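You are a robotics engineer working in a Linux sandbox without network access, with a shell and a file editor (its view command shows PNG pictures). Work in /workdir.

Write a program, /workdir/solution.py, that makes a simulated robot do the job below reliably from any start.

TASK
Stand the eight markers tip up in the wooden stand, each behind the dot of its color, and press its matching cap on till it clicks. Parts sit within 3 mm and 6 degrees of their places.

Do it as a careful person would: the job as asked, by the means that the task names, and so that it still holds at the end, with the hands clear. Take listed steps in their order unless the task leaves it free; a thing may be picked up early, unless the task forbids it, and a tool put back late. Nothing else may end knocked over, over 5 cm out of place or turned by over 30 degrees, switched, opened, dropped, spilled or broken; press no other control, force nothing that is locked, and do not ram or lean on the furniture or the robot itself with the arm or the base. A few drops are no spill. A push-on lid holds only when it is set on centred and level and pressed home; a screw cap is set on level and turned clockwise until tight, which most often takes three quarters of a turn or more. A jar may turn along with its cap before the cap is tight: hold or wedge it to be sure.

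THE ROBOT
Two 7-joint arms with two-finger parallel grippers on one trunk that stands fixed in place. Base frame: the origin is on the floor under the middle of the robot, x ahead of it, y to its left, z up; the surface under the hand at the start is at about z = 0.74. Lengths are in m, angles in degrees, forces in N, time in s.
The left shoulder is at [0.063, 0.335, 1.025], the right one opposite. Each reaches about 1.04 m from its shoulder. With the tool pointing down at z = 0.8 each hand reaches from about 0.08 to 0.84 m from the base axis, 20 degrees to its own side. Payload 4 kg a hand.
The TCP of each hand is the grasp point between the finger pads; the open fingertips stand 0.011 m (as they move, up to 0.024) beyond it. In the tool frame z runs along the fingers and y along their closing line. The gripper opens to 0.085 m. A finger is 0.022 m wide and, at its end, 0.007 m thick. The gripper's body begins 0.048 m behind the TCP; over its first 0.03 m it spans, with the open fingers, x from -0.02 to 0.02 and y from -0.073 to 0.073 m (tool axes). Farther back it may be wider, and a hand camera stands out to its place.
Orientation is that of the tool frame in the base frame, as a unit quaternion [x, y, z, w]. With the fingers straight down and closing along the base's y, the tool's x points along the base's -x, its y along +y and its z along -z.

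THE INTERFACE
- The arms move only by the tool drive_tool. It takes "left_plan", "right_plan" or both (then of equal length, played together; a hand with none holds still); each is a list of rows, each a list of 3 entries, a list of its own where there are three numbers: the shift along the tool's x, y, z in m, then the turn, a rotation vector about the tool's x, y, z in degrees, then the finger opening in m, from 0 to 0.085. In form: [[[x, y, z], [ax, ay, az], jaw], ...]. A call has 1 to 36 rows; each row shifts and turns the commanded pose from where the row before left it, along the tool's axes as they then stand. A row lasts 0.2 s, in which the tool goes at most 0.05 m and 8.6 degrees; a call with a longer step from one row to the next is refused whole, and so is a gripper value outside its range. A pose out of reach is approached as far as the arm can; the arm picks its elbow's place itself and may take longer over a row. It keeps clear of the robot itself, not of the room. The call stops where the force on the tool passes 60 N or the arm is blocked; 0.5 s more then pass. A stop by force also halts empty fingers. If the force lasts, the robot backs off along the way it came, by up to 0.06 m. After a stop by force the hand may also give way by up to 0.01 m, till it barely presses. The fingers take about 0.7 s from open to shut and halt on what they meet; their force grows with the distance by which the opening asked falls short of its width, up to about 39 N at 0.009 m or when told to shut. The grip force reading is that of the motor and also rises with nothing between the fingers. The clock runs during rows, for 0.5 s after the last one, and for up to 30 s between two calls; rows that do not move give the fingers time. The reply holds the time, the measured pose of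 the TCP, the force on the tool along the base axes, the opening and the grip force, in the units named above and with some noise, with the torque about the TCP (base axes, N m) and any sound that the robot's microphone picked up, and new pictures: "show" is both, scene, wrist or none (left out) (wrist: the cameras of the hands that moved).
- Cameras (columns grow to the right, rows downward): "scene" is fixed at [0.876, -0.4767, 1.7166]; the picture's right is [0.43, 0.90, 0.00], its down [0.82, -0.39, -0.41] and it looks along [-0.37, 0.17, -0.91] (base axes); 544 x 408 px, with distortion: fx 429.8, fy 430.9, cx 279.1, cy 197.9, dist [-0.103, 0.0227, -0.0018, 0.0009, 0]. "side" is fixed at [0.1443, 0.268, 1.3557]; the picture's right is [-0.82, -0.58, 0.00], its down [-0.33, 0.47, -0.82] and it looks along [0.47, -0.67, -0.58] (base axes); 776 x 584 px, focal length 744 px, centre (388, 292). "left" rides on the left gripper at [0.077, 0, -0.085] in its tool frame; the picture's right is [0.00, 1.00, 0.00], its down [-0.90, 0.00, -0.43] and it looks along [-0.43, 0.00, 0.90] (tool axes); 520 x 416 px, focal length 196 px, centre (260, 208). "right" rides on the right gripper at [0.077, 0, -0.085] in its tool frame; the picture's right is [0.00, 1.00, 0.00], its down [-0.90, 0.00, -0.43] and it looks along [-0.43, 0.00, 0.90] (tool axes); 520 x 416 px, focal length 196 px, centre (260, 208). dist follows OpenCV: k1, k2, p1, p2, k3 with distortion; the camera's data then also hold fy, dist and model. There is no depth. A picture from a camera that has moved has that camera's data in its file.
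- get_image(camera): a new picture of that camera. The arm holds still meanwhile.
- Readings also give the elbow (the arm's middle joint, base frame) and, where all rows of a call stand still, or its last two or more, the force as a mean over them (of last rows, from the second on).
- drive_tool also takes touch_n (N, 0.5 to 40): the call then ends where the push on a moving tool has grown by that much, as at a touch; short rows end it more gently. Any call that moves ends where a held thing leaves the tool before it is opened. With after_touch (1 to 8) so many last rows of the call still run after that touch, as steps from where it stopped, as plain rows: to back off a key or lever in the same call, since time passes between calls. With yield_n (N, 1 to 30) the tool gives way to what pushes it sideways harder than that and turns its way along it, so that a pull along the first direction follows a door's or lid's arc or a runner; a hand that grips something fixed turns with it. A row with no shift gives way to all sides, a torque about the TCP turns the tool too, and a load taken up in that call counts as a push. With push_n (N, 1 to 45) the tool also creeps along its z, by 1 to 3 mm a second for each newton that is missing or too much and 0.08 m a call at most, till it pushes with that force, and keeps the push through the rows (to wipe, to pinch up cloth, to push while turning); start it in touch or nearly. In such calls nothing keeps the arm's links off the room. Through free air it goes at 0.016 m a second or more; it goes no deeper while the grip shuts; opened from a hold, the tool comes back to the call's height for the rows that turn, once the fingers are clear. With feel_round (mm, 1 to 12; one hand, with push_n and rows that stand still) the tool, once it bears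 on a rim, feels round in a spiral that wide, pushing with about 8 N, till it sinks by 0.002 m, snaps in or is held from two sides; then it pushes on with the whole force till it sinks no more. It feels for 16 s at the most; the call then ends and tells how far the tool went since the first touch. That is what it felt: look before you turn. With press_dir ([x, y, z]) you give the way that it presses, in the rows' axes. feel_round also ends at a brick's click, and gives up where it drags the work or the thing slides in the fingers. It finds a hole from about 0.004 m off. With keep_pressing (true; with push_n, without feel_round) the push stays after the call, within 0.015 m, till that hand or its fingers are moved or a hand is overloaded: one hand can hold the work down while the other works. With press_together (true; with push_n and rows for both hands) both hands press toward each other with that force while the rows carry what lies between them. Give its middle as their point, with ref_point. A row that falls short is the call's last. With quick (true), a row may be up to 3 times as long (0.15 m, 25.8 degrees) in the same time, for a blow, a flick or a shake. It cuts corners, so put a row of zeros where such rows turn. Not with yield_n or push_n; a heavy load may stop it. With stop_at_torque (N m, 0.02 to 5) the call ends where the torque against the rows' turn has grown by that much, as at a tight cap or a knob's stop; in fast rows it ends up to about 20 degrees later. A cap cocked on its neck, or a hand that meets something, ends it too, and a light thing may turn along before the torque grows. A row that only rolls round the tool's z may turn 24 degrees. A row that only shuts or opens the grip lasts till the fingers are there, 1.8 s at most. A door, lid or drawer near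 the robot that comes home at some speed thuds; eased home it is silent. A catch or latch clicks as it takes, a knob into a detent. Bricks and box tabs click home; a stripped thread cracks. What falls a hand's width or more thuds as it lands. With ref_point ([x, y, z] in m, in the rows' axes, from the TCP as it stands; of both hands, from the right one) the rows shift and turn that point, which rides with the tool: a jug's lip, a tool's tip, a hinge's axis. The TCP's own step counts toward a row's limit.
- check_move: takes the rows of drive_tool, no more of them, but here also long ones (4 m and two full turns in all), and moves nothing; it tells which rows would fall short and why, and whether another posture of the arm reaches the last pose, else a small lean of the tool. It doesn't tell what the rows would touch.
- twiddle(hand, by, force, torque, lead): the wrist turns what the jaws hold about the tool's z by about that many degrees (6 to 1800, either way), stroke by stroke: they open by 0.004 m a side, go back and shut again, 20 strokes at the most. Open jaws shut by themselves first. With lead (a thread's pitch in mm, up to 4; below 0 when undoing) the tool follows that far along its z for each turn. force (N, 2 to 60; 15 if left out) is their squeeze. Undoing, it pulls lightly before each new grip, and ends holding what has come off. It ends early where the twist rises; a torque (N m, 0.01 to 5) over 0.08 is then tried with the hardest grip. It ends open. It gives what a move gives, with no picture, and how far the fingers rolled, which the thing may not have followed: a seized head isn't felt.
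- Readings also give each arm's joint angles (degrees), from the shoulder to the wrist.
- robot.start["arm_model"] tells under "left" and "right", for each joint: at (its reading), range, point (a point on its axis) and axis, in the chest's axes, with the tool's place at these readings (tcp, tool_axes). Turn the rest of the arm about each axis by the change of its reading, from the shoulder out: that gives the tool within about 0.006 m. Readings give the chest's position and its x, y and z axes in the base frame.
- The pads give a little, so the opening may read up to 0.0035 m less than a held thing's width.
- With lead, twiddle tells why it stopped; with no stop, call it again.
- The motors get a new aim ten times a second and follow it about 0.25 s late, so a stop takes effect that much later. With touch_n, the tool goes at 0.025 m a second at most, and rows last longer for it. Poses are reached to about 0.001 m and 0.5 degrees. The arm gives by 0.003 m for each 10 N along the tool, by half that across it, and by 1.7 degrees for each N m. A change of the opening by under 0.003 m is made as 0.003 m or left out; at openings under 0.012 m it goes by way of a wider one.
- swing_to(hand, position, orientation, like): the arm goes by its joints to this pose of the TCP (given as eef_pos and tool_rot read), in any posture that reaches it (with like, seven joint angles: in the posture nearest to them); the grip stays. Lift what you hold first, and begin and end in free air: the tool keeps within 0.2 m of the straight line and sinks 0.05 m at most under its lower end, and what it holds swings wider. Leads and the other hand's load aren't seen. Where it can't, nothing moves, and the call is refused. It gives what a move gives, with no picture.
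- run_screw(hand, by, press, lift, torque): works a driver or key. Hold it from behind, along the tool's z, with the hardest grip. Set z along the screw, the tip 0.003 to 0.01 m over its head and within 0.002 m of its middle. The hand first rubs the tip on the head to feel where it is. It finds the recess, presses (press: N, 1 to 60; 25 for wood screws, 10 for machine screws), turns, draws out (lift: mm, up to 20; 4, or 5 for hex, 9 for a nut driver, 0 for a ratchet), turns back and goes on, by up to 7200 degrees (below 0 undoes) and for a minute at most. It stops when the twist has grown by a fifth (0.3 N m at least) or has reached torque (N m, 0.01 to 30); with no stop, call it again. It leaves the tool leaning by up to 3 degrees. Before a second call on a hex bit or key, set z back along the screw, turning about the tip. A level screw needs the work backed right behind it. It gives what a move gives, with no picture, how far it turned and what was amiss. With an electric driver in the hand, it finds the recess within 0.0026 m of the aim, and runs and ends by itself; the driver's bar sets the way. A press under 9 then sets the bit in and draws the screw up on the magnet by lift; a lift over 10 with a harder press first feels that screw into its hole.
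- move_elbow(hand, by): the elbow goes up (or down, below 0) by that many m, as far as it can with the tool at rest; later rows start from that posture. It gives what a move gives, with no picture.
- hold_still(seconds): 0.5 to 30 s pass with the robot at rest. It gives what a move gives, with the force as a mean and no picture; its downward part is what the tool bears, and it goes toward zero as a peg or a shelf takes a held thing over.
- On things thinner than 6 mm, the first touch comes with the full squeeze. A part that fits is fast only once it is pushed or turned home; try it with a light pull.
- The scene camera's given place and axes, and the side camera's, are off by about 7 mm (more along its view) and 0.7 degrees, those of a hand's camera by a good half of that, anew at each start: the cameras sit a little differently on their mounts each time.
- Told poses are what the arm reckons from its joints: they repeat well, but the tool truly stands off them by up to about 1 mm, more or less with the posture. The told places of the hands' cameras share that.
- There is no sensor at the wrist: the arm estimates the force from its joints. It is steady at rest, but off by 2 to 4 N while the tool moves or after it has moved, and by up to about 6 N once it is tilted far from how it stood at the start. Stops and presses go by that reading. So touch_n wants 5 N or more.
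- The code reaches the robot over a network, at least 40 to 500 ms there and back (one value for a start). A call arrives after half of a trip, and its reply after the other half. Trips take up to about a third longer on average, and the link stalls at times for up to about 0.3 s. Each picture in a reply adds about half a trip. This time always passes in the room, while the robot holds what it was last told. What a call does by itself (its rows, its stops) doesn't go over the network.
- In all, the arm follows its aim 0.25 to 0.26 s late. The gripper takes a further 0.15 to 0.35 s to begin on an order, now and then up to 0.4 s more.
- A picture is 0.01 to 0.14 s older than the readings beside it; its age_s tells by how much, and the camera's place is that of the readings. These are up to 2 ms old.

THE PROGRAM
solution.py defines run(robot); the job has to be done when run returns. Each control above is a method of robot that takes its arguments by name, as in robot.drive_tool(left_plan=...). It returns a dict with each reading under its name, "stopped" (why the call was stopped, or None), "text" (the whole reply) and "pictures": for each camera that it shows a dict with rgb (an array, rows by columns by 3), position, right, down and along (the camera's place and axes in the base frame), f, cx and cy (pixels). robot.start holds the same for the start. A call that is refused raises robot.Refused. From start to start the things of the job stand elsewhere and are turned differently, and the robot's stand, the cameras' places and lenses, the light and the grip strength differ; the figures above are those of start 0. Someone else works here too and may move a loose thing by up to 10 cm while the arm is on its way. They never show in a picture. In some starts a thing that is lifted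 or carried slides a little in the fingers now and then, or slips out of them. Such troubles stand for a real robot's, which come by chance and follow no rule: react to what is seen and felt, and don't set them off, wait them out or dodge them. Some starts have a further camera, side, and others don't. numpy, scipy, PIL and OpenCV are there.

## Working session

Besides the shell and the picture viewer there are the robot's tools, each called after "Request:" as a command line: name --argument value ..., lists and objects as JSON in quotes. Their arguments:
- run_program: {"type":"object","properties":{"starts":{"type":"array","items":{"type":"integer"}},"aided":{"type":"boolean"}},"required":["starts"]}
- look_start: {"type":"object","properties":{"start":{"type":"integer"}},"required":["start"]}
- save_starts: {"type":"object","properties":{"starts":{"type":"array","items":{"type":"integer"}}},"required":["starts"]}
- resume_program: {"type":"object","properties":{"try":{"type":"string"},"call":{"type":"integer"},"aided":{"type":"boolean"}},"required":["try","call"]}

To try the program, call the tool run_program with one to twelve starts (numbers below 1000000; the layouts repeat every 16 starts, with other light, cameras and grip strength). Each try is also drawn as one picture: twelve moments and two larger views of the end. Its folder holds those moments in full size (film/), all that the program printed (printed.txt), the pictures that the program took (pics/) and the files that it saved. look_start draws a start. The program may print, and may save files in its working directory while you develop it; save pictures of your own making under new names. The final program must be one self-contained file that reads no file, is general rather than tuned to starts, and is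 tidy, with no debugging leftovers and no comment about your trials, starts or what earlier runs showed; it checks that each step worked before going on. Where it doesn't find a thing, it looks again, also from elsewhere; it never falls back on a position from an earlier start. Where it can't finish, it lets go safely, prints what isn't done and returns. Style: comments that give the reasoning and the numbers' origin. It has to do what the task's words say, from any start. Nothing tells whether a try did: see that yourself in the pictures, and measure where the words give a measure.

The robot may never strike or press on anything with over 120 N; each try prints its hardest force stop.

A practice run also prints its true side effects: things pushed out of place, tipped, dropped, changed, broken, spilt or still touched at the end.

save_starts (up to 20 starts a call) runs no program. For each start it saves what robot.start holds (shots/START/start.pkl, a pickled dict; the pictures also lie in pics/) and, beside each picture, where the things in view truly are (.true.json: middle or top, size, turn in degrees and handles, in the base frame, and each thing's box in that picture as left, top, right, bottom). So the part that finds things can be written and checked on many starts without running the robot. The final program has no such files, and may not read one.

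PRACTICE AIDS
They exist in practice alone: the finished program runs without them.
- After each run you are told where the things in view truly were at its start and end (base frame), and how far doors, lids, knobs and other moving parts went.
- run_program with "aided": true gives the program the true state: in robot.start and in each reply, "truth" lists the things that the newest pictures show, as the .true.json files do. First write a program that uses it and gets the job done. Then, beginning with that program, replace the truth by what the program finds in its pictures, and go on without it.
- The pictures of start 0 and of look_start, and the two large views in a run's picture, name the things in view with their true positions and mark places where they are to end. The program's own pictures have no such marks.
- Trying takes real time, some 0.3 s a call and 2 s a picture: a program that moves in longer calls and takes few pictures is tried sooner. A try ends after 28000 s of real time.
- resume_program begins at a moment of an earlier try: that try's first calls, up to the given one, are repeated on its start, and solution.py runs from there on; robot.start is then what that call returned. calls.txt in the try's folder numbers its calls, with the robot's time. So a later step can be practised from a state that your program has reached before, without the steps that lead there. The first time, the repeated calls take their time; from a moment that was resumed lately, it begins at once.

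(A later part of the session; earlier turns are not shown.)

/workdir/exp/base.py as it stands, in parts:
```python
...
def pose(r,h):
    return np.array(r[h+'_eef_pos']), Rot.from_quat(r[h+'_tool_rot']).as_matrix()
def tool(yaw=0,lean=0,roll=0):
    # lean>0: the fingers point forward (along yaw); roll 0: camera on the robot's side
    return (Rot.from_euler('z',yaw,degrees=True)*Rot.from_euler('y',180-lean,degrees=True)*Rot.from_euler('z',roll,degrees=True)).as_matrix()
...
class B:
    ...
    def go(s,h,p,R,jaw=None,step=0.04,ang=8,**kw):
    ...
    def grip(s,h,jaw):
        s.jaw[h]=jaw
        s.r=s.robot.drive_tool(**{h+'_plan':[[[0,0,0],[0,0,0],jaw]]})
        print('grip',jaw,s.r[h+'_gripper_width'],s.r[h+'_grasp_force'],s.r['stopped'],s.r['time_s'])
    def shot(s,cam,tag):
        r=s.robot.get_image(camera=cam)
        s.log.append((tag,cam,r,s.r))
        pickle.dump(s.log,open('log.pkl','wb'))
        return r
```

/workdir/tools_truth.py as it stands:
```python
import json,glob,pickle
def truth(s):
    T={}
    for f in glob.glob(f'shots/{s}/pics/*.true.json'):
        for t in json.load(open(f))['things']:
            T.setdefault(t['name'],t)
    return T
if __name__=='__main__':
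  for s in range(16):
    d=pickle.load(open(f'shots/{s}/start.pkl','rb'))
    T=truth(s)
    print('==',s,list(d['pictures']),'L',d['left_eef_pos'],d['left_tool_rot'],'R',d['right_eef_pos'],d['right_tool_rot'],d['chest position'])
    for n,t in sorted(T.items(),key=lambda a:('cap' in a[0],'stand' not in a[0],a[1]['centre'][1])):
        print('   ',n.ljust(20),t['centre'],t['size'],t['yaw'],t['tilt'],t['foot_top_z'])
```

```bash
cd /workdir; ls runs/002_start0 runs/002_start0/pics runs/002_start0/film; head -30 runs/002_start0/printed.txt; head -20 runs/002_start0/calls.txt
cat > mont.py <<'E'
import sys
from PIL import Image
def mont(files,out,cols=3,scale=1,crop=None):
    ims=[Image.open(f).convert('RGB') for f in files]
    if crop: ims=[i.crop(crop) for i in ims]
    if scale!=1: ims=[i.resize((int(i.size[0]*scale),int(i.size[1]*scale)),Image.BICUBIC) for i in ims]
    w,h=max(i.size[0] for i in ims),max(i.size[1] for i in ims)
    rows=(len(ims)+cols-1)//cols
    M=Image.new('RGB',(w*cols,h*rows))
    for i,im in enumerate(ims): M.paste(im,((i%cols)*w,(i//cols)*h))
    M.save(out)
if __name__=='__main__':
    crop=None
    a=sys.argv[4:]
    if a[0].startswith('crop='): crop=tuple(map(int,a[0][5:].split(','))); a=a[1:]
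    mont(a,sys.argv[1],int(sys.argv[2]),float(sys.argv[3]),crop)
E
python3 mont.py v/a.png 3 1 $(ls runs/002_start0/pics/*right.png | tail -n +2 | head -12)
```

```text
runs/002_start0:
calls.txt
film
film.png
log.pkl
pics
printed.txt
solution.py

runs/002_start0/film:
00_0s.png
01_6s.png
02_6s.png
03_14s.png
04_20s.png
05_26s.png
06_26s.png
07_35s.png
08_46s.png
09_53s.png
10_53s.png
11_56s.png

runs/002_start0/pics:
000_left.json
000_left.png
000_right.json
000_right.png
000_scene.json
000_scene.png
000_side.json
000_side.png
003_right.json
003_right.png
006_right.json
006_right.png
008_right.json
008_right.png
010_right.json
010_right.png
014_right.json
014_right.png
017_right.json
017_right.png
019_right.json
019_right.png
022_right.json
022_right.png
023_side.json
023_side.png
025_right.json
025_right.png
026_side.json
026_side.png
029_right.json
029_right.png
030_side.json
030_side.png
034_left.json
034_left.png
035_side.json
035_side.png
037_left.json
037_left.png
038_right.json
038_right.png
041_left.json
041_left.png
042_side.json
042_side.png
044_left.json
044_left.png
go left [0.35 0.15 1.08] err mm [-0.1  0.7 -0.8] deg [-0.11  0.   -0.  ] None [20.8, 4.7, -11.7, 95.6, 0.9, 79.8, 147.4] F [0.7, -1.2, 0.7] w 0.0853 0.0 t 2.2
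time_s: 2.2
left_eef_pos: [0.3499, 0.1507, 1.0792]
left_tool_rot: [0.0, 1.0, -0.001, 0.0]
left_contact_force: [0.7, -1.2, 0.7]
left_moment: [0.32, -0.08, 0.0]
left_gripper_width: 0.0853
left_grasp_force: 0.0
left_joint angles: [20.8, 4.7, -11.7, 95.6, 0.9, 79.8, 147.4]
left_elbow: [0.093, 0.3229, 1.4439]
right_eef_pos: [0.466, -0.4192, 1.0779]
right_tool_rot: [0.0, 1.0, 0.0, 0.0]
right_contact_force: [-1.0, -0.5, 1.2]
right_moment: [0.02, -0.16, -0.04]
right_gripper_width: 0.0853
right_grasp_force: 0.0
right_joint angles: [27.5, 19.1, 56.8, 85.2, -15.9, 84.2, -150.6]
right_elbow: [0.19, -0.2711, 1.4212]
left joints allow a turn about the tool's z of: [30.0, -320.0]
chest position: [0.0, 0.0002, 1.0247]
chest axes: [[1.0, 0.0001, 0.0], [-0.0001, 1.0, 0.0], [0.0, 0.0, 1.0]]
['stopped', 'text', 'time_s', 'left_eef_pos', 'left_tool_rot', 'left_contact_force', 'left_moment', 'left_gripper_width', 'left_grasp_force', 'left_joint angles', 'left_elbow', 'right_eef_pos', 'right_tool_rot', 'right_contact_force', 'right_moment', 'right_gripper_width', 'right_grasp_force', 'right_joint angles', 'right_elbow', "left joints allow a turn about the tool's z of", 'chest position', 'chest axes', 'pictures']
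go right [ 0.58 -0.37  0.92] err mm [ 0.2 -0.6 -0.1] deg [-0.11  0.   -0.  ] None [22.3, 40.9, 47.9, 82.9, -31.0, 70.0, -150.7] F [-1.2, -1.5, -0.7] w 0.0853 0.1 t 4.3
taken
['stopped', 'text', 'taken', 'pictures']
go right [ 0.63 -0.43  0.82] err mm [0.  0.2 0.4] deg [0. 0. 0.] None [11.2, 54.0, 42.6, 75.7, -37.4, 64.5, -144.5] F [-1.2, -0.6, -0.4] w 0.0853 0.1 t 6.2
go right [ 0.63 -0.31  0.82] err mm [-0.2 -0.1  0.1] deg [-0.23 -0.11 -0.11] None [24.1, 53.1, 43.2, 78.2, -37.5, 63.2, -155.8] F [-0.1, -3.1, -0.1] w 0.0853 0.1 t 8.0
go right [ 0.63 -0.09  0.8 ] err mm [-0.1  1.   1. ] deg [-0.11 -0.11 -0.  ] None [44.6, 62.6, 51.5, 65.8, -47.0, 71.5, -175.8] F [-1.1, -1.2, -1.0] w 0.0853 0.0 t 10.3
go right [ 0.63 -0.37  0.86] err mm [ 0.6  1.2 -2.5] deg [0.34 0.34 0.11] None [21.2, 53.4, 52.4, 75.2, -42.3, 71.7, -147.0] F [-1.3, -1.3, 0.6] w 0.0853 0.0 t 13.8
go right [ 0.63 -0.63  0.8 ] err mm [ 0.1 -1.9  0. ] deg [0.23 0.   0.11] None [-9.8, 64.8, 48.5, 57.2, -44.9, 74.3, -129.1] F [-0.1, -2.4, -0.8] w 0.0853 0.0 t 16.7
1 2.2 s drive_tool
2 4.3 s drive_tool
3 4.6 s get_image
4 6.2 s drive_tool
5 6.5 s get_image
6 8.0 s drive_tool
7 8.3 s get_image
8 10.3 s drive_tool
9 10.6 s get_image
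10 13.8 s drive_tool
11 16.7 s drive_tool
12 16.9 s get_image
13 19.6 s drive_tool
14 19.9 s get_image
15 21.7 s drive_tool
16 21.9 s get_image
17 25.7 s drive_tool
18 26.0 s get_image
19 26.4 s get_image
20 29.6 s drive_tool
```

View /workdir/v/a.png

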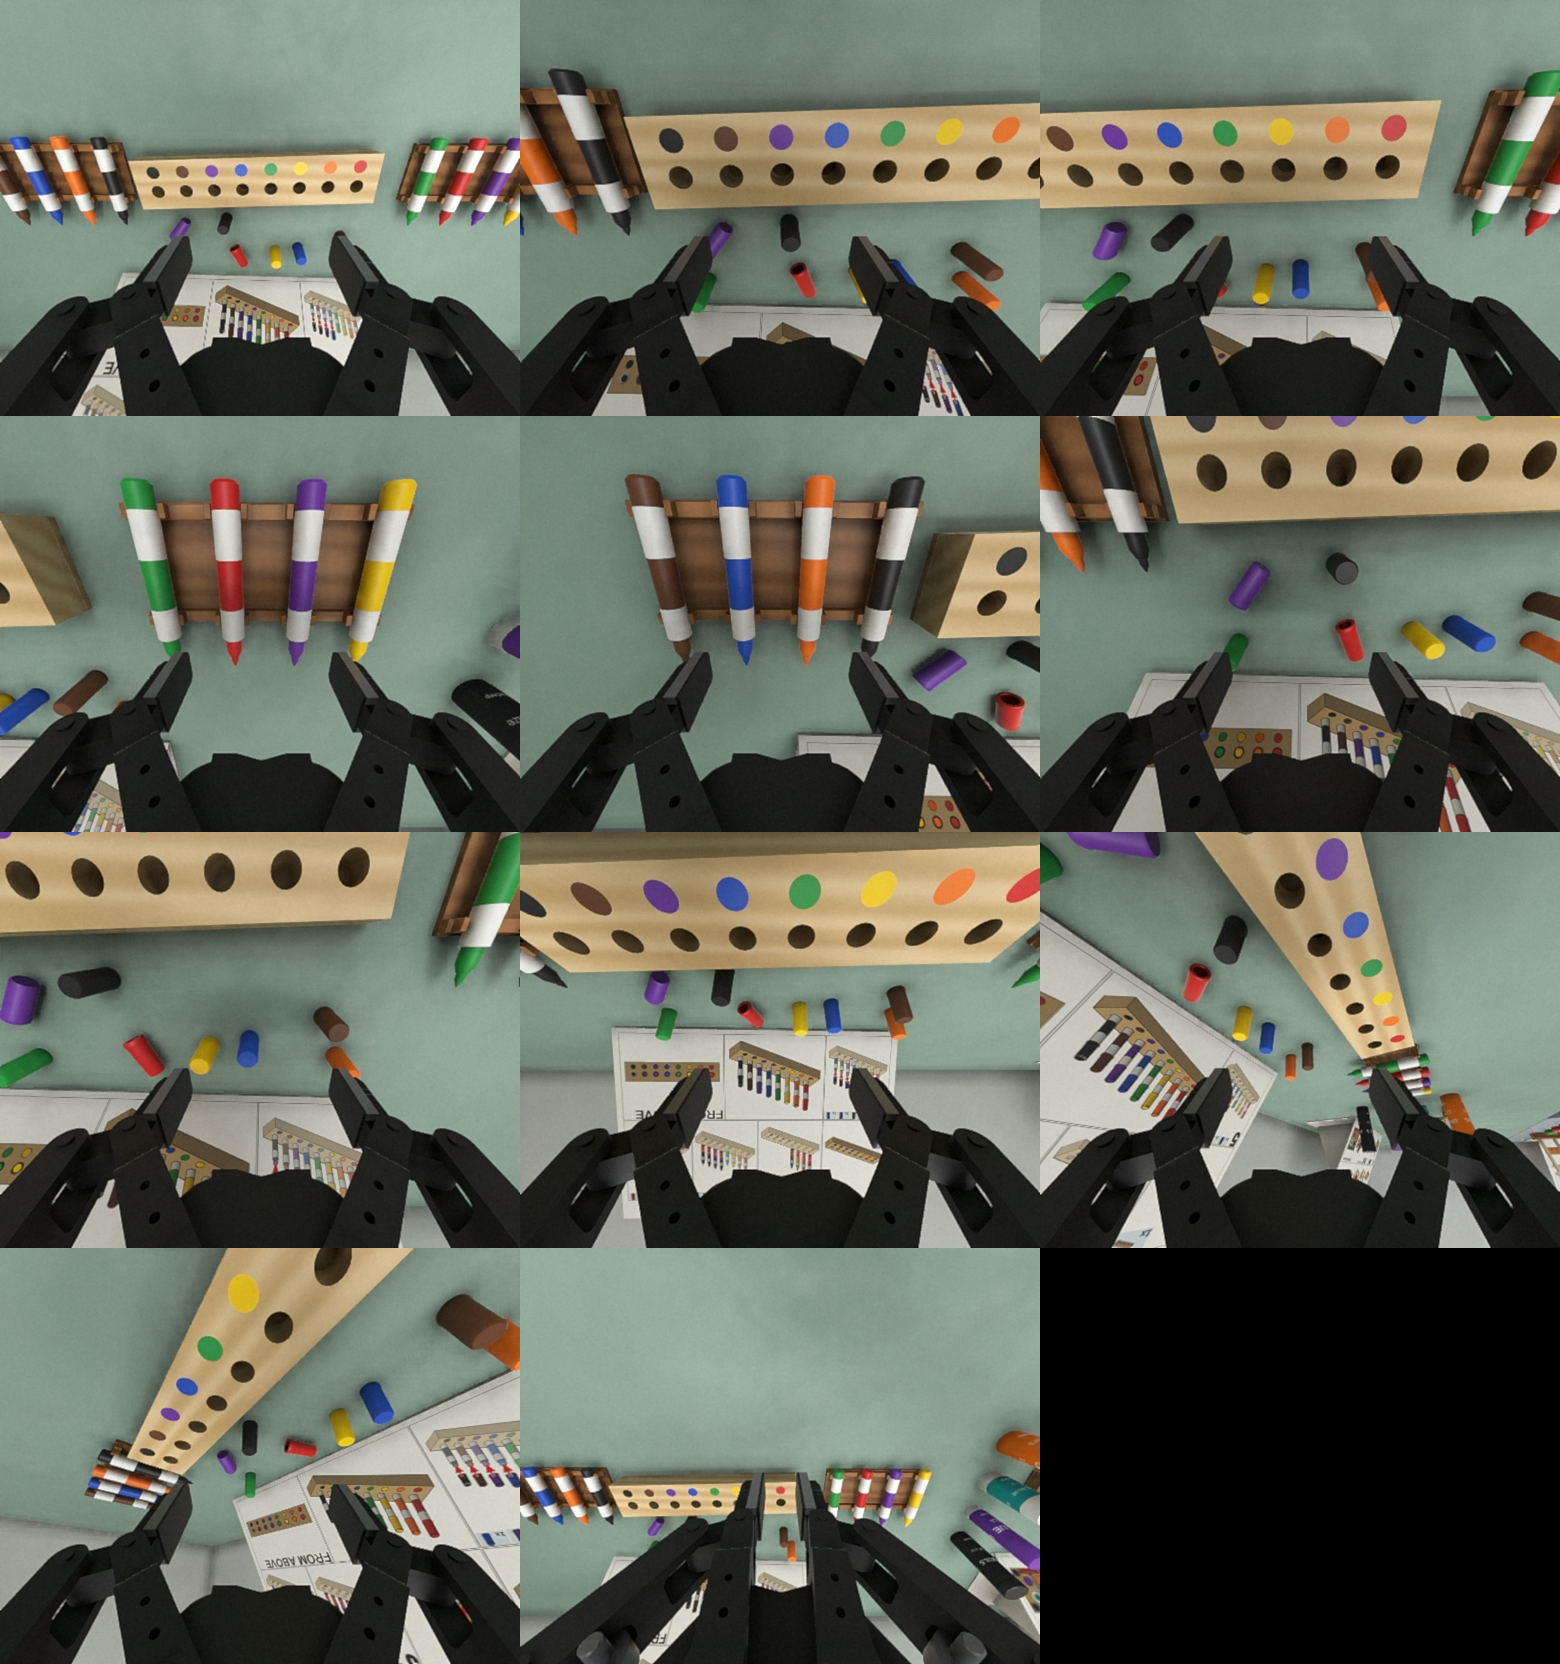

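```bash
cd /workdir; P=runs/002_start0/pics; python3 mont.py v/a.png 2 1.5 $P/034_left.png $P/037_left.png $P/041_left.png $P/044_left.png; python3 mont.py v/b.png 2 1 $P/023_side.png $P/026_side.png $P/030_side.png $P/042_side.png
```

```text
(no output)
```

View /workdir/v/a.png

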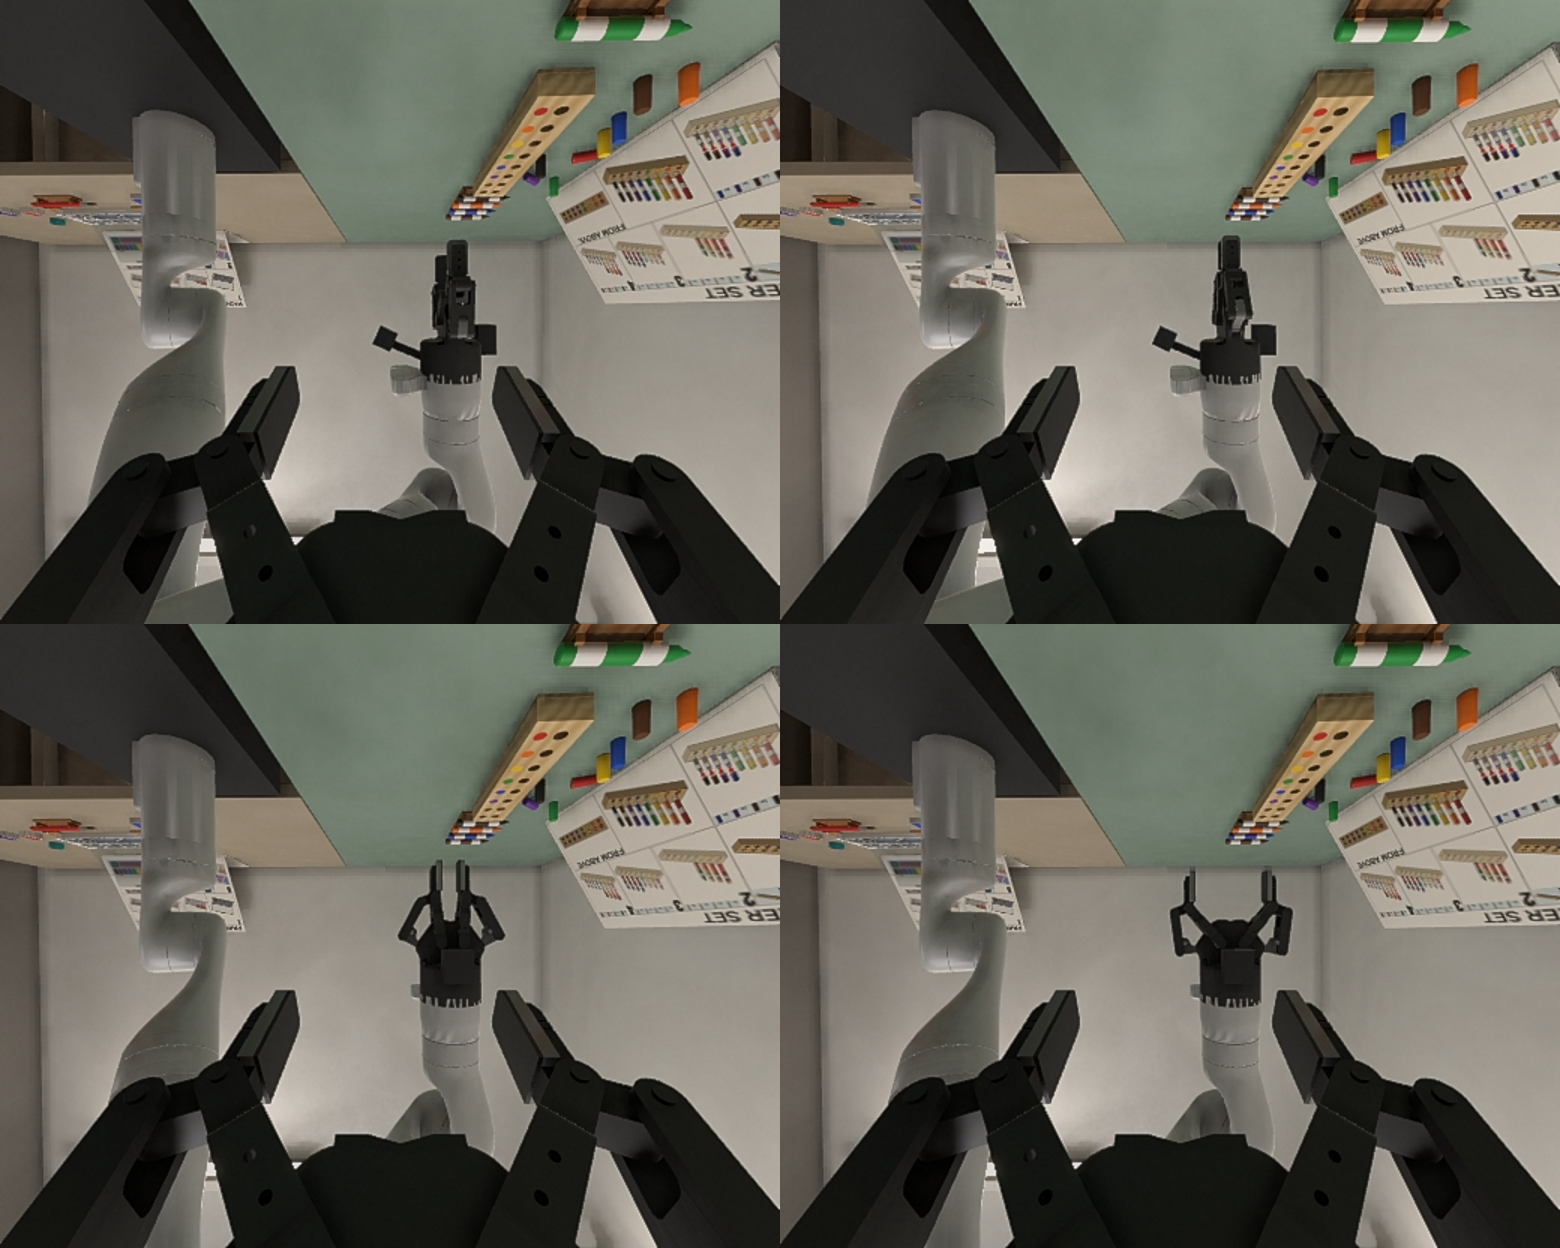

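View /workdir/v/b.png

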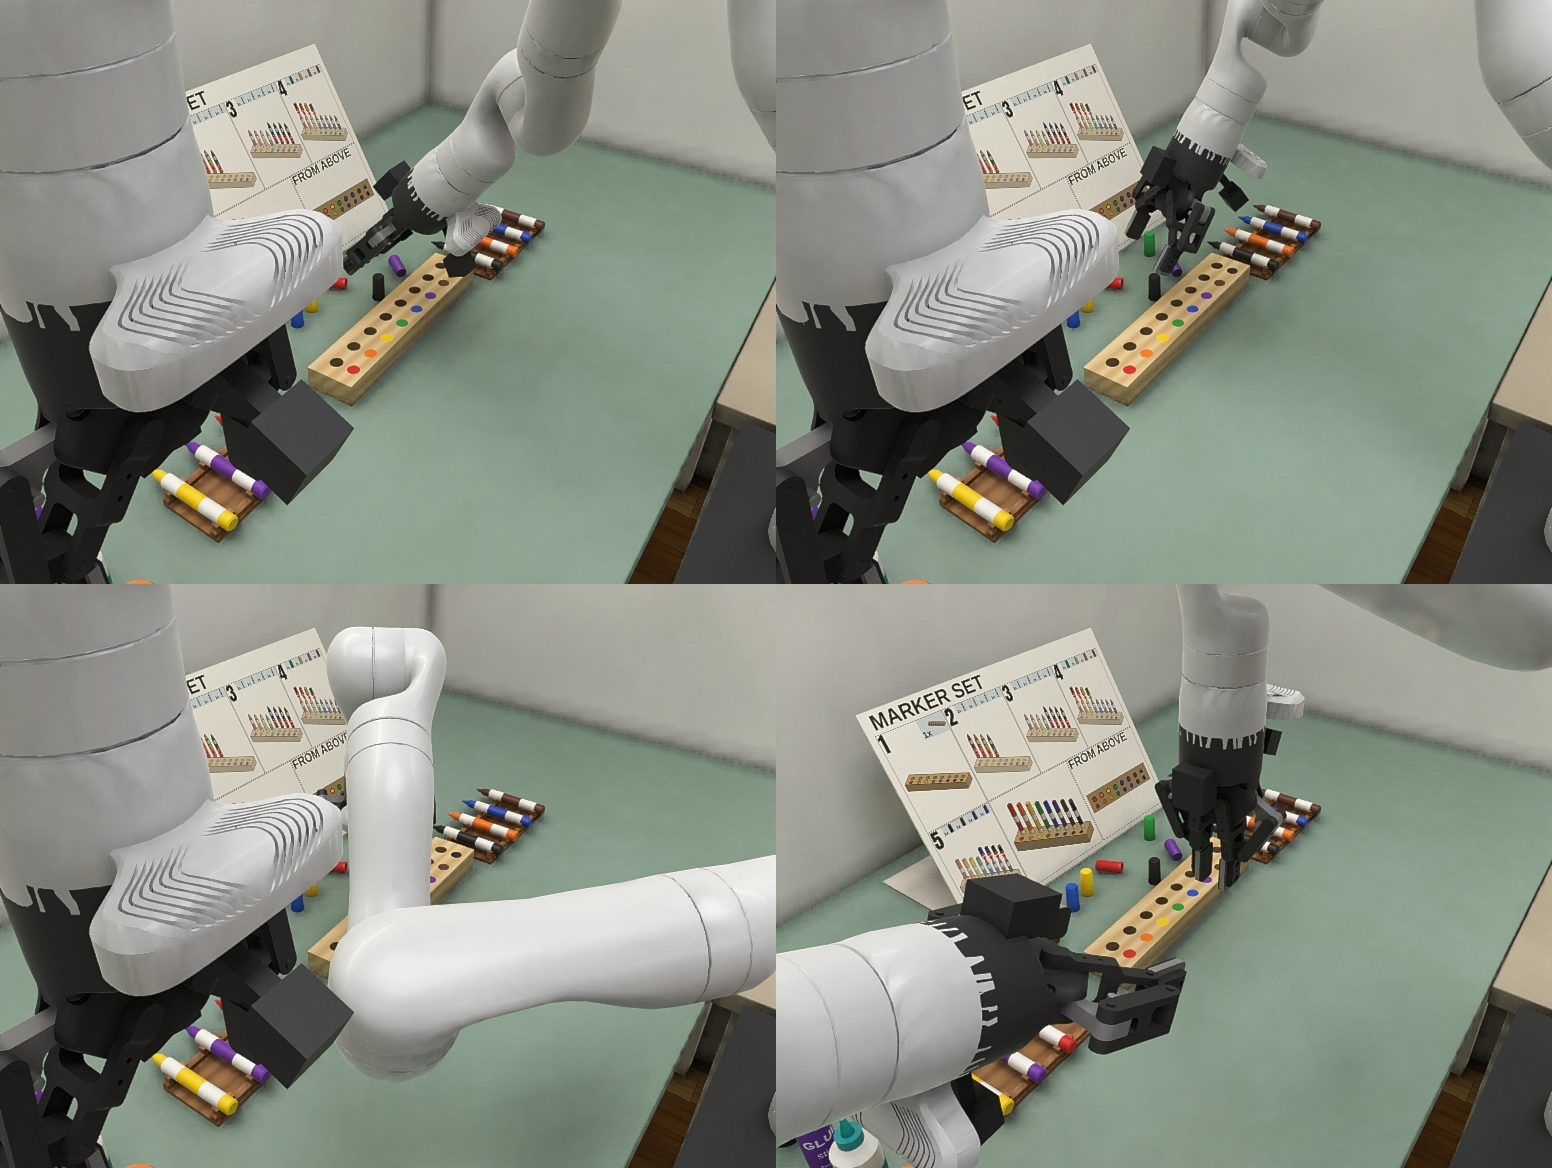

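```bash
cd /workdir; cat > exp/rect.py <<'E'
import pickle,numpy as np,cv2,sys
sys.path.insert(0,'exp')
from base import *
log=pickle.load(open('runs/002_start0/log.pkl','rb'))
def proj(p,X):
    d=X-p['position']; z=d@p['along']
    return np.stack([p['cx']+p['f']*(d@p['right'])/z,p['cy']+p['f']*(d@p['down'])/z],-1)
hs=[l for l in log if l[0]=='hand' and l[1]=='left']
outs=[]
for l,ax in zip(hs,[0,0,1,1]):
    pic=l[2]['pictures']['left']; p,R=pose(l[3],'right')
    a=np.arange(-0.12,0.12,0.0006); z=np.arange(-0.36,0.04,0.0006)
    A,Z=np.meshgrid(a,z)
    X=p+A[...,None]*R[:,ax]+Z[...,None]*R[:,2]
    uv=proj(pic,X).astype(np.float32)-0.5
    im=cv2.remap(pic['rgb'],uv[...,0],uv[...,1],cv2.INTER_CUBIC)
    im=(255*(im/255.)**0.6).astype(np.uint8)
    for v in np.arange(-0.12,0.121,0.02):
        c=int((v+0.12)/0.0006); im[::3,min(c,im.shape[1]-1)]=(255,0,0) if abs(v)<1e-6 else (0,0,255)
    for v in np.arange(-0.36,0.041,0.02):
        c=int((v+0.36)/0.0006); im[min(c,im.shape[0]-1),::3]=(255,0,0) if abs(v)<1e-6 else (0,0,255)
        cv2.putText(im,str(int(round(v*1000))),(0,c),0,0.4,(0,0,0))
    outs.append(im)
cv2.imwrite('v/a.png',np.hstack(outs)[...,::-1])
for l in log:
    if l[1]=='right':
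        pic=l[2]['pictures']['right']; p,R=pose(l[3],'right')
        print(l[0],np.round(R.T@(pic['position']-p),4),np.round(R.T@pic['right'],4),np.round(R.T@pic['along'],4))
print(log[0][2]['taken'])
E
python3 exp/rect.py
```

```text
stand [ 0.0763  0.0019 -0.0845] [ 8.0e-04  1.0e+00 -2.2e-03] [-0.4301  0.0024  0.9028]
stand [ 0.0764  0.0019 -0.0838] [ 9.e-04  1.e+00 -3.e-04] [-4.300e-01  7.000e-04  9.028e-01]
stand [ 0.0763  0.0022 -0.0837] [ 0.0031  1.     -0.0035] [-0.4283  0.0045  0.9036]
rackL [ 0.0765  0.0012 -0.084 ] [ 0.0016  1.     -0.0049] [-0.4284  0.0051  0.9037]
rackR [ 0.0762  0.0019 -0.0837] [ 9.e-04  1.e+00 -6.e-04] [-4.289e-01  8.000e-04  9.034e-01]
caps [ 0.0759  0.0021 -0.0843] [ 3.e-04  1.e+00 -9.e-04] [-0.429   0.0011  0.9034]
caps [ 0.076   0.0011 -0.0842] [ 0.0014  1.     -0.0022] [-0.4284  0.0026  0.9036]
lean [ 0.076   0.0019 -0.0839] [-0.001   1.     -0.0019] [-0.4292  0.0012  0.9032]
lean [ 0.0764  0.0017 -0.084 ] [-0.002   1.     -0.0018] [-4.314e-01  8.000e-04  9.022e-01]
lean [ 0.0765  0.0019 -0.084 ] [7.e-04 1.e+00 5.e-04] [-4.283e-01 -3.000e-04  9.036e-01]
hand [ 0.0762  0.0018 -0.084 ] [ 0.0011  1.     -0.0011] [-0.4295  0.0014  0.9031]
```

View /workdir/v/a.png

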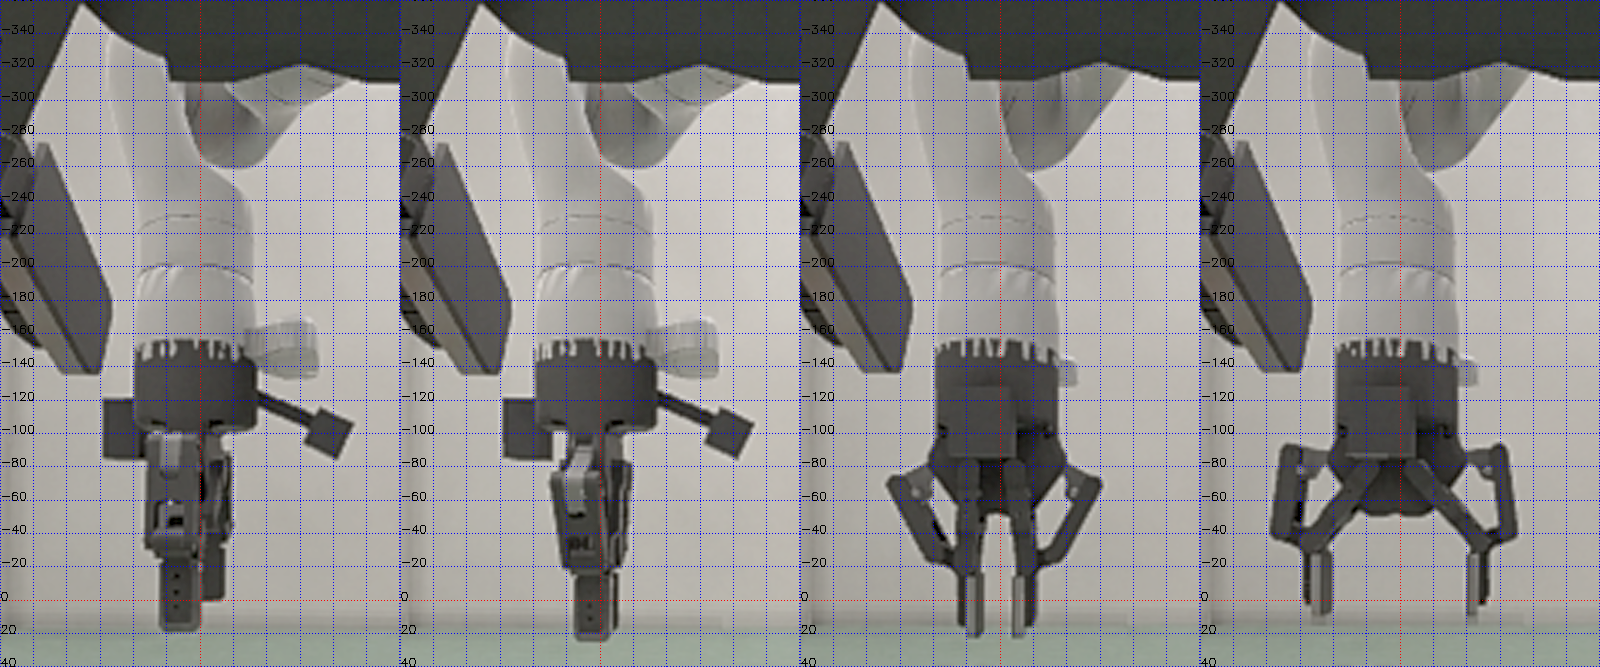

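```bash
cd /workdir
cat > exp/edge.py <<'E'
import numpy as np,cv2
from scipy.spatial.transform import Rotation as Rot
from scipy.optimize import least_squares
from scipy.ndimage import map_coordinates
class Cam:
    def __init__(s,pic,d=np.zeros(6)):
        R=np.stack([pic['right'],pic['down'],pic['along']],1); U,_,V=np.linalg.svd(R); R=U@V
        s.p=pic['position']+R@d[:3]; s.R=R@Rot.from_rotvec(d[3:]).as_matrix(); s.f=pic['f']; s.c=np.array([pic['cx'],pic['cy']])-0.5
        s.rgb=pic['rgb']
    def proj(s,X):
        q=(X-s.p)@s.R; return s.c+s.f*q[...,:2]/q[...,2:]
def samp(im,uv):
    return cv2.remap(im,uv[...,0].astype(np.float32),uv[...,1].astype(np.float32),cv2.INTER_CUBIC,borderMode=cv2.BORDER_REPLICATE)
def edges(im,uv,n,L):
    t=np.arange(-L,L+.01,.25)
    P=samp(im,uv[:,None]+t[None,:,None]*n[:,None])
    g=np.linalg.norm(P[:,4:]-P[:,:-4],axis=-1); tt=t[2:-2]
    k=np.clip(g.argmax(1),2,len(tt)-3); i=np.arange(len(k))
    a,b,c=g[i,k-2],g[i,k],g[i,k+2]
    o=np.clip(0.5*(a-c)/np.minimum(a-2*b+c,-1e-6),-1,1)*0.5
    return uv+(tt[k]+o)[:,None]*n,b
E
cat > exp/cal.py <<'E'
import pickle,sys; sys.path.insert(0,'exp')
from edge import *
log=pickle.load(open('runs/002_start0/log.pkl','rb'))
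pics=[l[2]['pictures']['right'] for l in log if l[1]=='right' and l[0] in('stand','lean','caps')]
th=np.linspace(0,2*np.pi,24,endpoint=False)
def model(x):
    sx,sy,sz,yaw,pitch,hy,dy,rh,rd=x[6:15]
    u=np.array([np.cos(yaw),np.sin(yaw),0]); v=np.array([-u[1],u[0],0])
    C=[];r=[]
    for off,rr in((hy,rh),(hy-dy,rd)):
        for i in range(8): C.append(np.array([sx,sy,sz])+u*(i-3.5)*pitch+v*off); r.append(rr)
    C=np.array(C);r=np.array(r)
    c=np.stack([np.cos(th),np.sin(th),0*th],1); T=np.stack([-np.sin(th),np.cos(th),0*th],1)
    return (C[:,None]+r[:,None,None]*c).reshape(-1,3),np.tile(T,(16,1))
x=np.r_[np.zeros(6),0.585,-0.375,0.772,np.radians(-88),0.036,0.012,0.026,0.0085,0.008]
for it,L in enumerate([9,7,5,3,2,2,2]):
    obs=[]
    X,T=model(x)
    for pic in pics:
        c=Cam(pic,x[:6]); uv=c.proj(X); t=c.proj(X+1e-4*T)-uv; t/=np.linalg.norm(t,axis=1)[:,None]; n=t[:,::-1]*[1,-1]
        ok=(uv[:,0]>10)&(uv[:,0]<510)&(uv[:,1]>10)&(uv[:,1]<232)&((X-c.p)@c.R[:,2]>0.03)
        e,g=edges(pic['rgb'].astype(np.float32),uv,n,L); ok&=g>15
        obs.append((pic,ok,e[ok],n[ok]))
    def res(x):
        X,_=model(x)
        return np.concatenate([((Cam(p,x[:6]).proj(X[ok])-e)*n).sum(1) for p,ok,e,n in obs]+[[(x[11]-0.012)*1e4],x[:3]/0.004,x[3:6]/0.007]+([(x[10:15]-[0.036,0.012,0.026,0.0085,0.008])*1e5] if it<2 else []))
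    s=least_squares(res,x,loss='cauchy',f_scale=max(0.3,L/5),x_scale=1e-3); x=s.x
    print(L,np.round(x[:3]*1e3,2),np.round(np.degrees(x[3:6]),2),np.round(x[6:9],4),round(np.degrees(x[9]),2),np.round(x[10:]*1e3,2),np.median(abs(s.fun)))
X,_=model(x)
for p,ok,e,n in obs:
    r=((Cam(p,x[:6]).proj(X[ok])-e)*n).sum(1); print(ok.sum(),np.median(abs(r)).round(3),np.linalg.lstsq(n,np.clip(r,-1,1),rcond=None)[0].round(2))
np.save('exp/cal0.npy',x)
# rectified views of the markers, the rack and the stand
outs=[]
def rect(pic,o,a,b,ra,rb,res=0.0002):
    c=Cam(pic,x[:6]); A,B=np.meshgrid(np.arange(*ra,res),np.arange(*rb,res))
    im=samp(pic['rgb'],c.proj(np.array(o)+A[...,None]*np.array(a)+B[...,None]*np.array(b))).copy()
    for v in np.arange(-0.2,0.2,0.01):
        k=int(round((v-ra[0])/res))
        if 0<=k<im.shape[1]: im[::4,k]=(255,0,255); cv2.putText(im,str(int(round(v*1000))),(k,10),0,0.35,(0,0,0))
        k=int(round((v-rb[0])/res))
        if 0<=k<im.shape[0]: im[k,::4]=(255,0,255)
    return im
P={l[0]+str(i):l[2]['pictures']['right'] for i,l in enumerate(log) if l[1]=='right'}; print(list(P))
a=rect(P['rackL3'],[0.593,-0.108,0.76],[1,0,0],[0,-1,0],(-.08,.08),(-.06,.06))
b=rect(P['caps5'],[0.667,-0.492,0.749],[np.cos(np.radians(52)),np.sin(np.radians(52)),0],[np.sin(np.radians(52)),-np.cos(np.radians(52)),0],(-.04,.04),(-.03,.03))
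c=rect(P['caps5'],[0.719,-0.404,0.749],[np.cos(np.radians(-67)),np.sin(np.radians(-67)),0],[np.sin(np.radians(-67)),-np.cos(np.radians(-67)),0],(-.04,.04),(-.03,.03))
d=rect(P['stand1'],[x[6],x[7],x[8]],[np.cos(x[9]),np.sin(x[9]),0],[np.sin(x[9]),-np.cos(x[9]),0],(0,.16),(-.04,.04))
w=min(a.shape[1],d.shape[1])
cv2.imwrite('v/a.png',np.vstack([a[:,:w],np.hstack([b,c])[:,:w],d[:,:w]])[...,::-1])
E
python3 exp/cal.py
```

```text
9 [-2.05  3.46 -2.11] [-0.2  -0.08  0.24] [ 0.5815 -0.3747  0.773 ] -88.12 [35.83 12.   25.99  6.33  6.15] 1.5542350649170749
7 [-2.34  2.42 -0.9 ] [-0.16  0.01 -0.11] [ 0.5805 -0.3752  0.7712] -88.14 [35.88 12.   24.98  8.17  7.72] 0.2399512751752418
5 [-2.37  2.28 -0.76] [-0.16  0.02 -0.12] [ 0.5804 -0.3753  0.7711] -88.14 [35.88 12.   24.93  8.23  7.78] 0.22457384485501902
3 [-2.36  2.28 -0.75] [-0.16  0.02 -0.12] [ 0.5804 -0.3753  0.7711] -88.13 [35.88 12.   24.94  8.23  7.78] 0.22569255408004724
2 [-2.35  2.27 -0.74] [-0.16  0.02 -0.12] [ 0.5804 -0.3753  0.7711] -88.13 [35.87 12.   24.93  8.22  7.78] 0.21987903016025725
2 [-2.35  2.28 -0.75] [-0.16  0.02 -0.12] [ 0.5804 -0.3753  0.7711] -88.13 [35.87 12.   24.93  8.22  7.78] 0.2206635951792748
2 [-2.35  2.28 -0.74] [-0.16  0.02 -0.12] [ 0.5804 -0.3753  0.7711] -88.13 [35.87 12.   24.93  8.22  7.78] 0.2181504036684035
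384 0.225 [-0.09  0.2 ]
341 0.153 [-0.14 -0.07]
331 0.146 [0.06 0.14]
150 0.314 [ 0.45 -0.24]
139 0.34 [ 0.4  -0.17]
358 0.282 [-0.14  0.33]
283 0.262 [ 0.14 -0.31]
301 0.27 [-0.22 -0.36]
['stand0', 'stand1', 'stand2', 'rackL3', 'rackR4', 'caps5', 'caps6', 'lean7', 'lean9', 'lean11', 'hand16']
```

View /workdir/v/a.png

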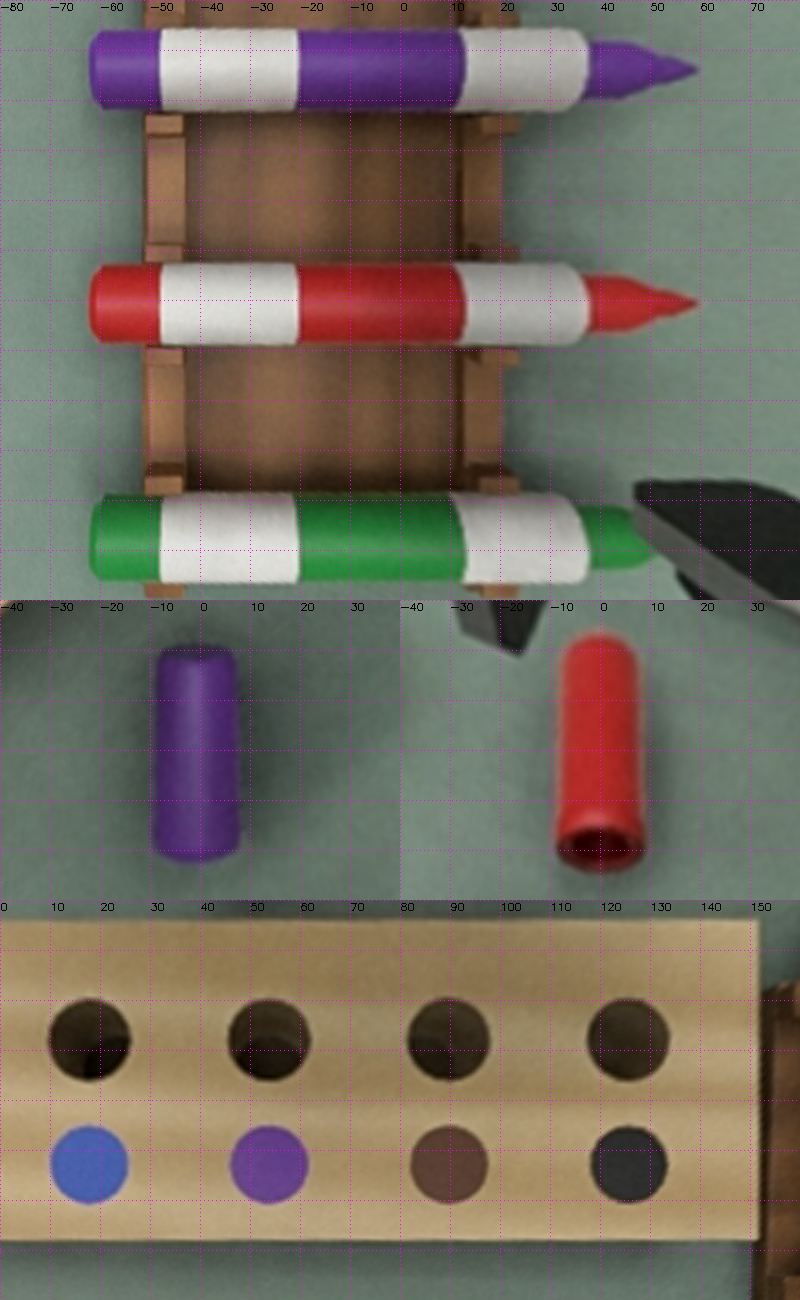

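```bash
cd /workdir
cat exp/base.py > solution.py; cat >> solution.py <<'E'
def run(robot):
    b=B(robot); h='right'
    def still(n=2):
        b.r=robot.drive_tool(right_plan=[[[0,0,0],[0,0,0],b.jaw[h]]]*n)
        print('  still',b.r['right_eef_pos'],b.r['right_tool_rot'],b.r['right_contact_force'],b.r['right_gripper_width'],b.r['right_grasp_force'],b.r['time_s'])
    def about(P,R1,n=None):
        # turn about the point P
        p,R=pose(b.r,h); loc=R.T@(P-p)
        rv=np.degrees(Rot.from_matrix(R.T@R1).as_rotvec()); n=int(np.ceil(np.linalg.norm(rv)/6))
        b.r=robot.drive_tool(right_plan=[[[0,0,0],(rv/n).tolist(),b.jaw[h]]]*n,ref_point=loc.tolist())
        print('about',b.r['right_eef_pos'],b.r['stopped'],b.r['right_joint angles'],b.r['right_contact_force'])
    def tr(name):
        r=robot.drive_tool(right_plan=[[[0,0,0],[0,0,0],b.jaw[h]]],show='both')
        for t in r.get('truth',[]):
            if t['name']==name: print('   TRUTH',t['centre'],t['yaw'],t['tilt'],t['foot_top_z'])
    b.go('left',[0.30,0.25,1.08],tool())
    b.go(h,[0.593,-0.155,0.83],tool(),0.032); still(); still(); still()
    b.go(h,[0.593,-0.155,0.773],tool(),step=0.015); still()
    b.grip(h,0.0); b.shot(h,'held')
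    b.go(h,[0.593,-0.155,0.85],tool(),step=0.02); still()
    b.go(h,[0.36,-0.42,0.82],tool(90)); still()
    b.go(h,[0.36,-0.42,0.769],tool(90),step=0.015); still()
    b.go(h,[0.36,-0.42,0.7655],tool(90),step=0.002); still()
    tr('green marker')
    b.grip(h,0.024); tr('green marker')
    P=np.array([0.36,-0.42,0.748])
    b.go(h,[0.36,-0.42,0.7715],tool(90),step=0.005); still()
    R=tool(90,-45); G=np.array([-0.0064,0,0.0184])
    b.go(h,P-R@G+[0,0,0.006],R,ang=6); still()
    b.go(h,P-R@G,R,step=0.003); still(); tr('green marker')
    b.grip(h,0.0); tr('green marker'); b.shot(h,'held45')
    b.go(h,P-R@G+[0,0,0.10],R,step=0.02); still()
    R=tool(45,45)
    yaw=np.radians(-88.13); u=np.array([np.cos(yaw),np.sin(yaw),0]); v=np.array([-u[1],u[0],0])
    H=np.array([0.5804,-0.3753,0.7711])+u*(3-3.5)*0.036+v*0.012
    up=np.array([0,0,1.])
    b.go(h,P-tool(90,0)@G+[0,0,0.12],tool(90,0)); still()
    b.go(h,H+up*(0.061+0.03)-R@G,R); still(); b.shot(h,'hover'); b.shot('side','hover')
    b.go(h,H+up*(0.061+0.004)-R@G,R,step=0.01); still(); b.shot(h,'hover'); tr('green marker')
    r=b.go(h,H+up*(0.061-0.03)-R@G,R,step=0.003,touch_n=6); print(r['text']); still(); b.shot(h,'in'); tr('green marker')
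    b.grip(h,0.026); tr('green marker')
    p,_=pose(b.r,h)
    b.go(h,p-0.03*R[:,2],R,step=0.015); b.shot(h,'out'); b.go(h,p-0.04*R[:,2]+0.07*up,R); b.shot(h,'out'); b.shot('side','out')
    b.go(h,[0.68,-0.48,0.92],tool(),0.034); 
    b.go(h,[0.724,-0.511,0.83],tool()); still(); b.shot(h,'cap')
    b.go(h,[0.724,-0.511,0.783],tool(),step=0.015); still()
    b.grip(h,0.0); b.shot(h,'capheld'); tr('green marker cap')
    b.go(h,[0.724,-0.511,0.93],tool()); b.shot(h,'capheld')
    b.go(h,[H[0],H[1],0.925],tool()); still(); b.shot(h,'caphover')
    r=b.go(h,[H[0],H[1],0.86],tool(),step=0.004,touch_n=6); print(r['text']); still(); b.shot(h,'capon'); tr('green marker cap')
    for F in (12,20,30,40):
        b.r=robot.drive_tool(right_plan=[[[0,0,0],[0,0,0],0.0]]*6,push_n=F); print(F,[l for l in b.r['text'].split('\n') if not l.startswith(('left','chest'))])
    b.grip(h,0.03); tr('green marker cap')
    p,R=pose(b.r,h); b.go(h,p+0.05*up,R); b.shot(h,'done'); b.shot('side','done')
E
```

```text
(no output)
```

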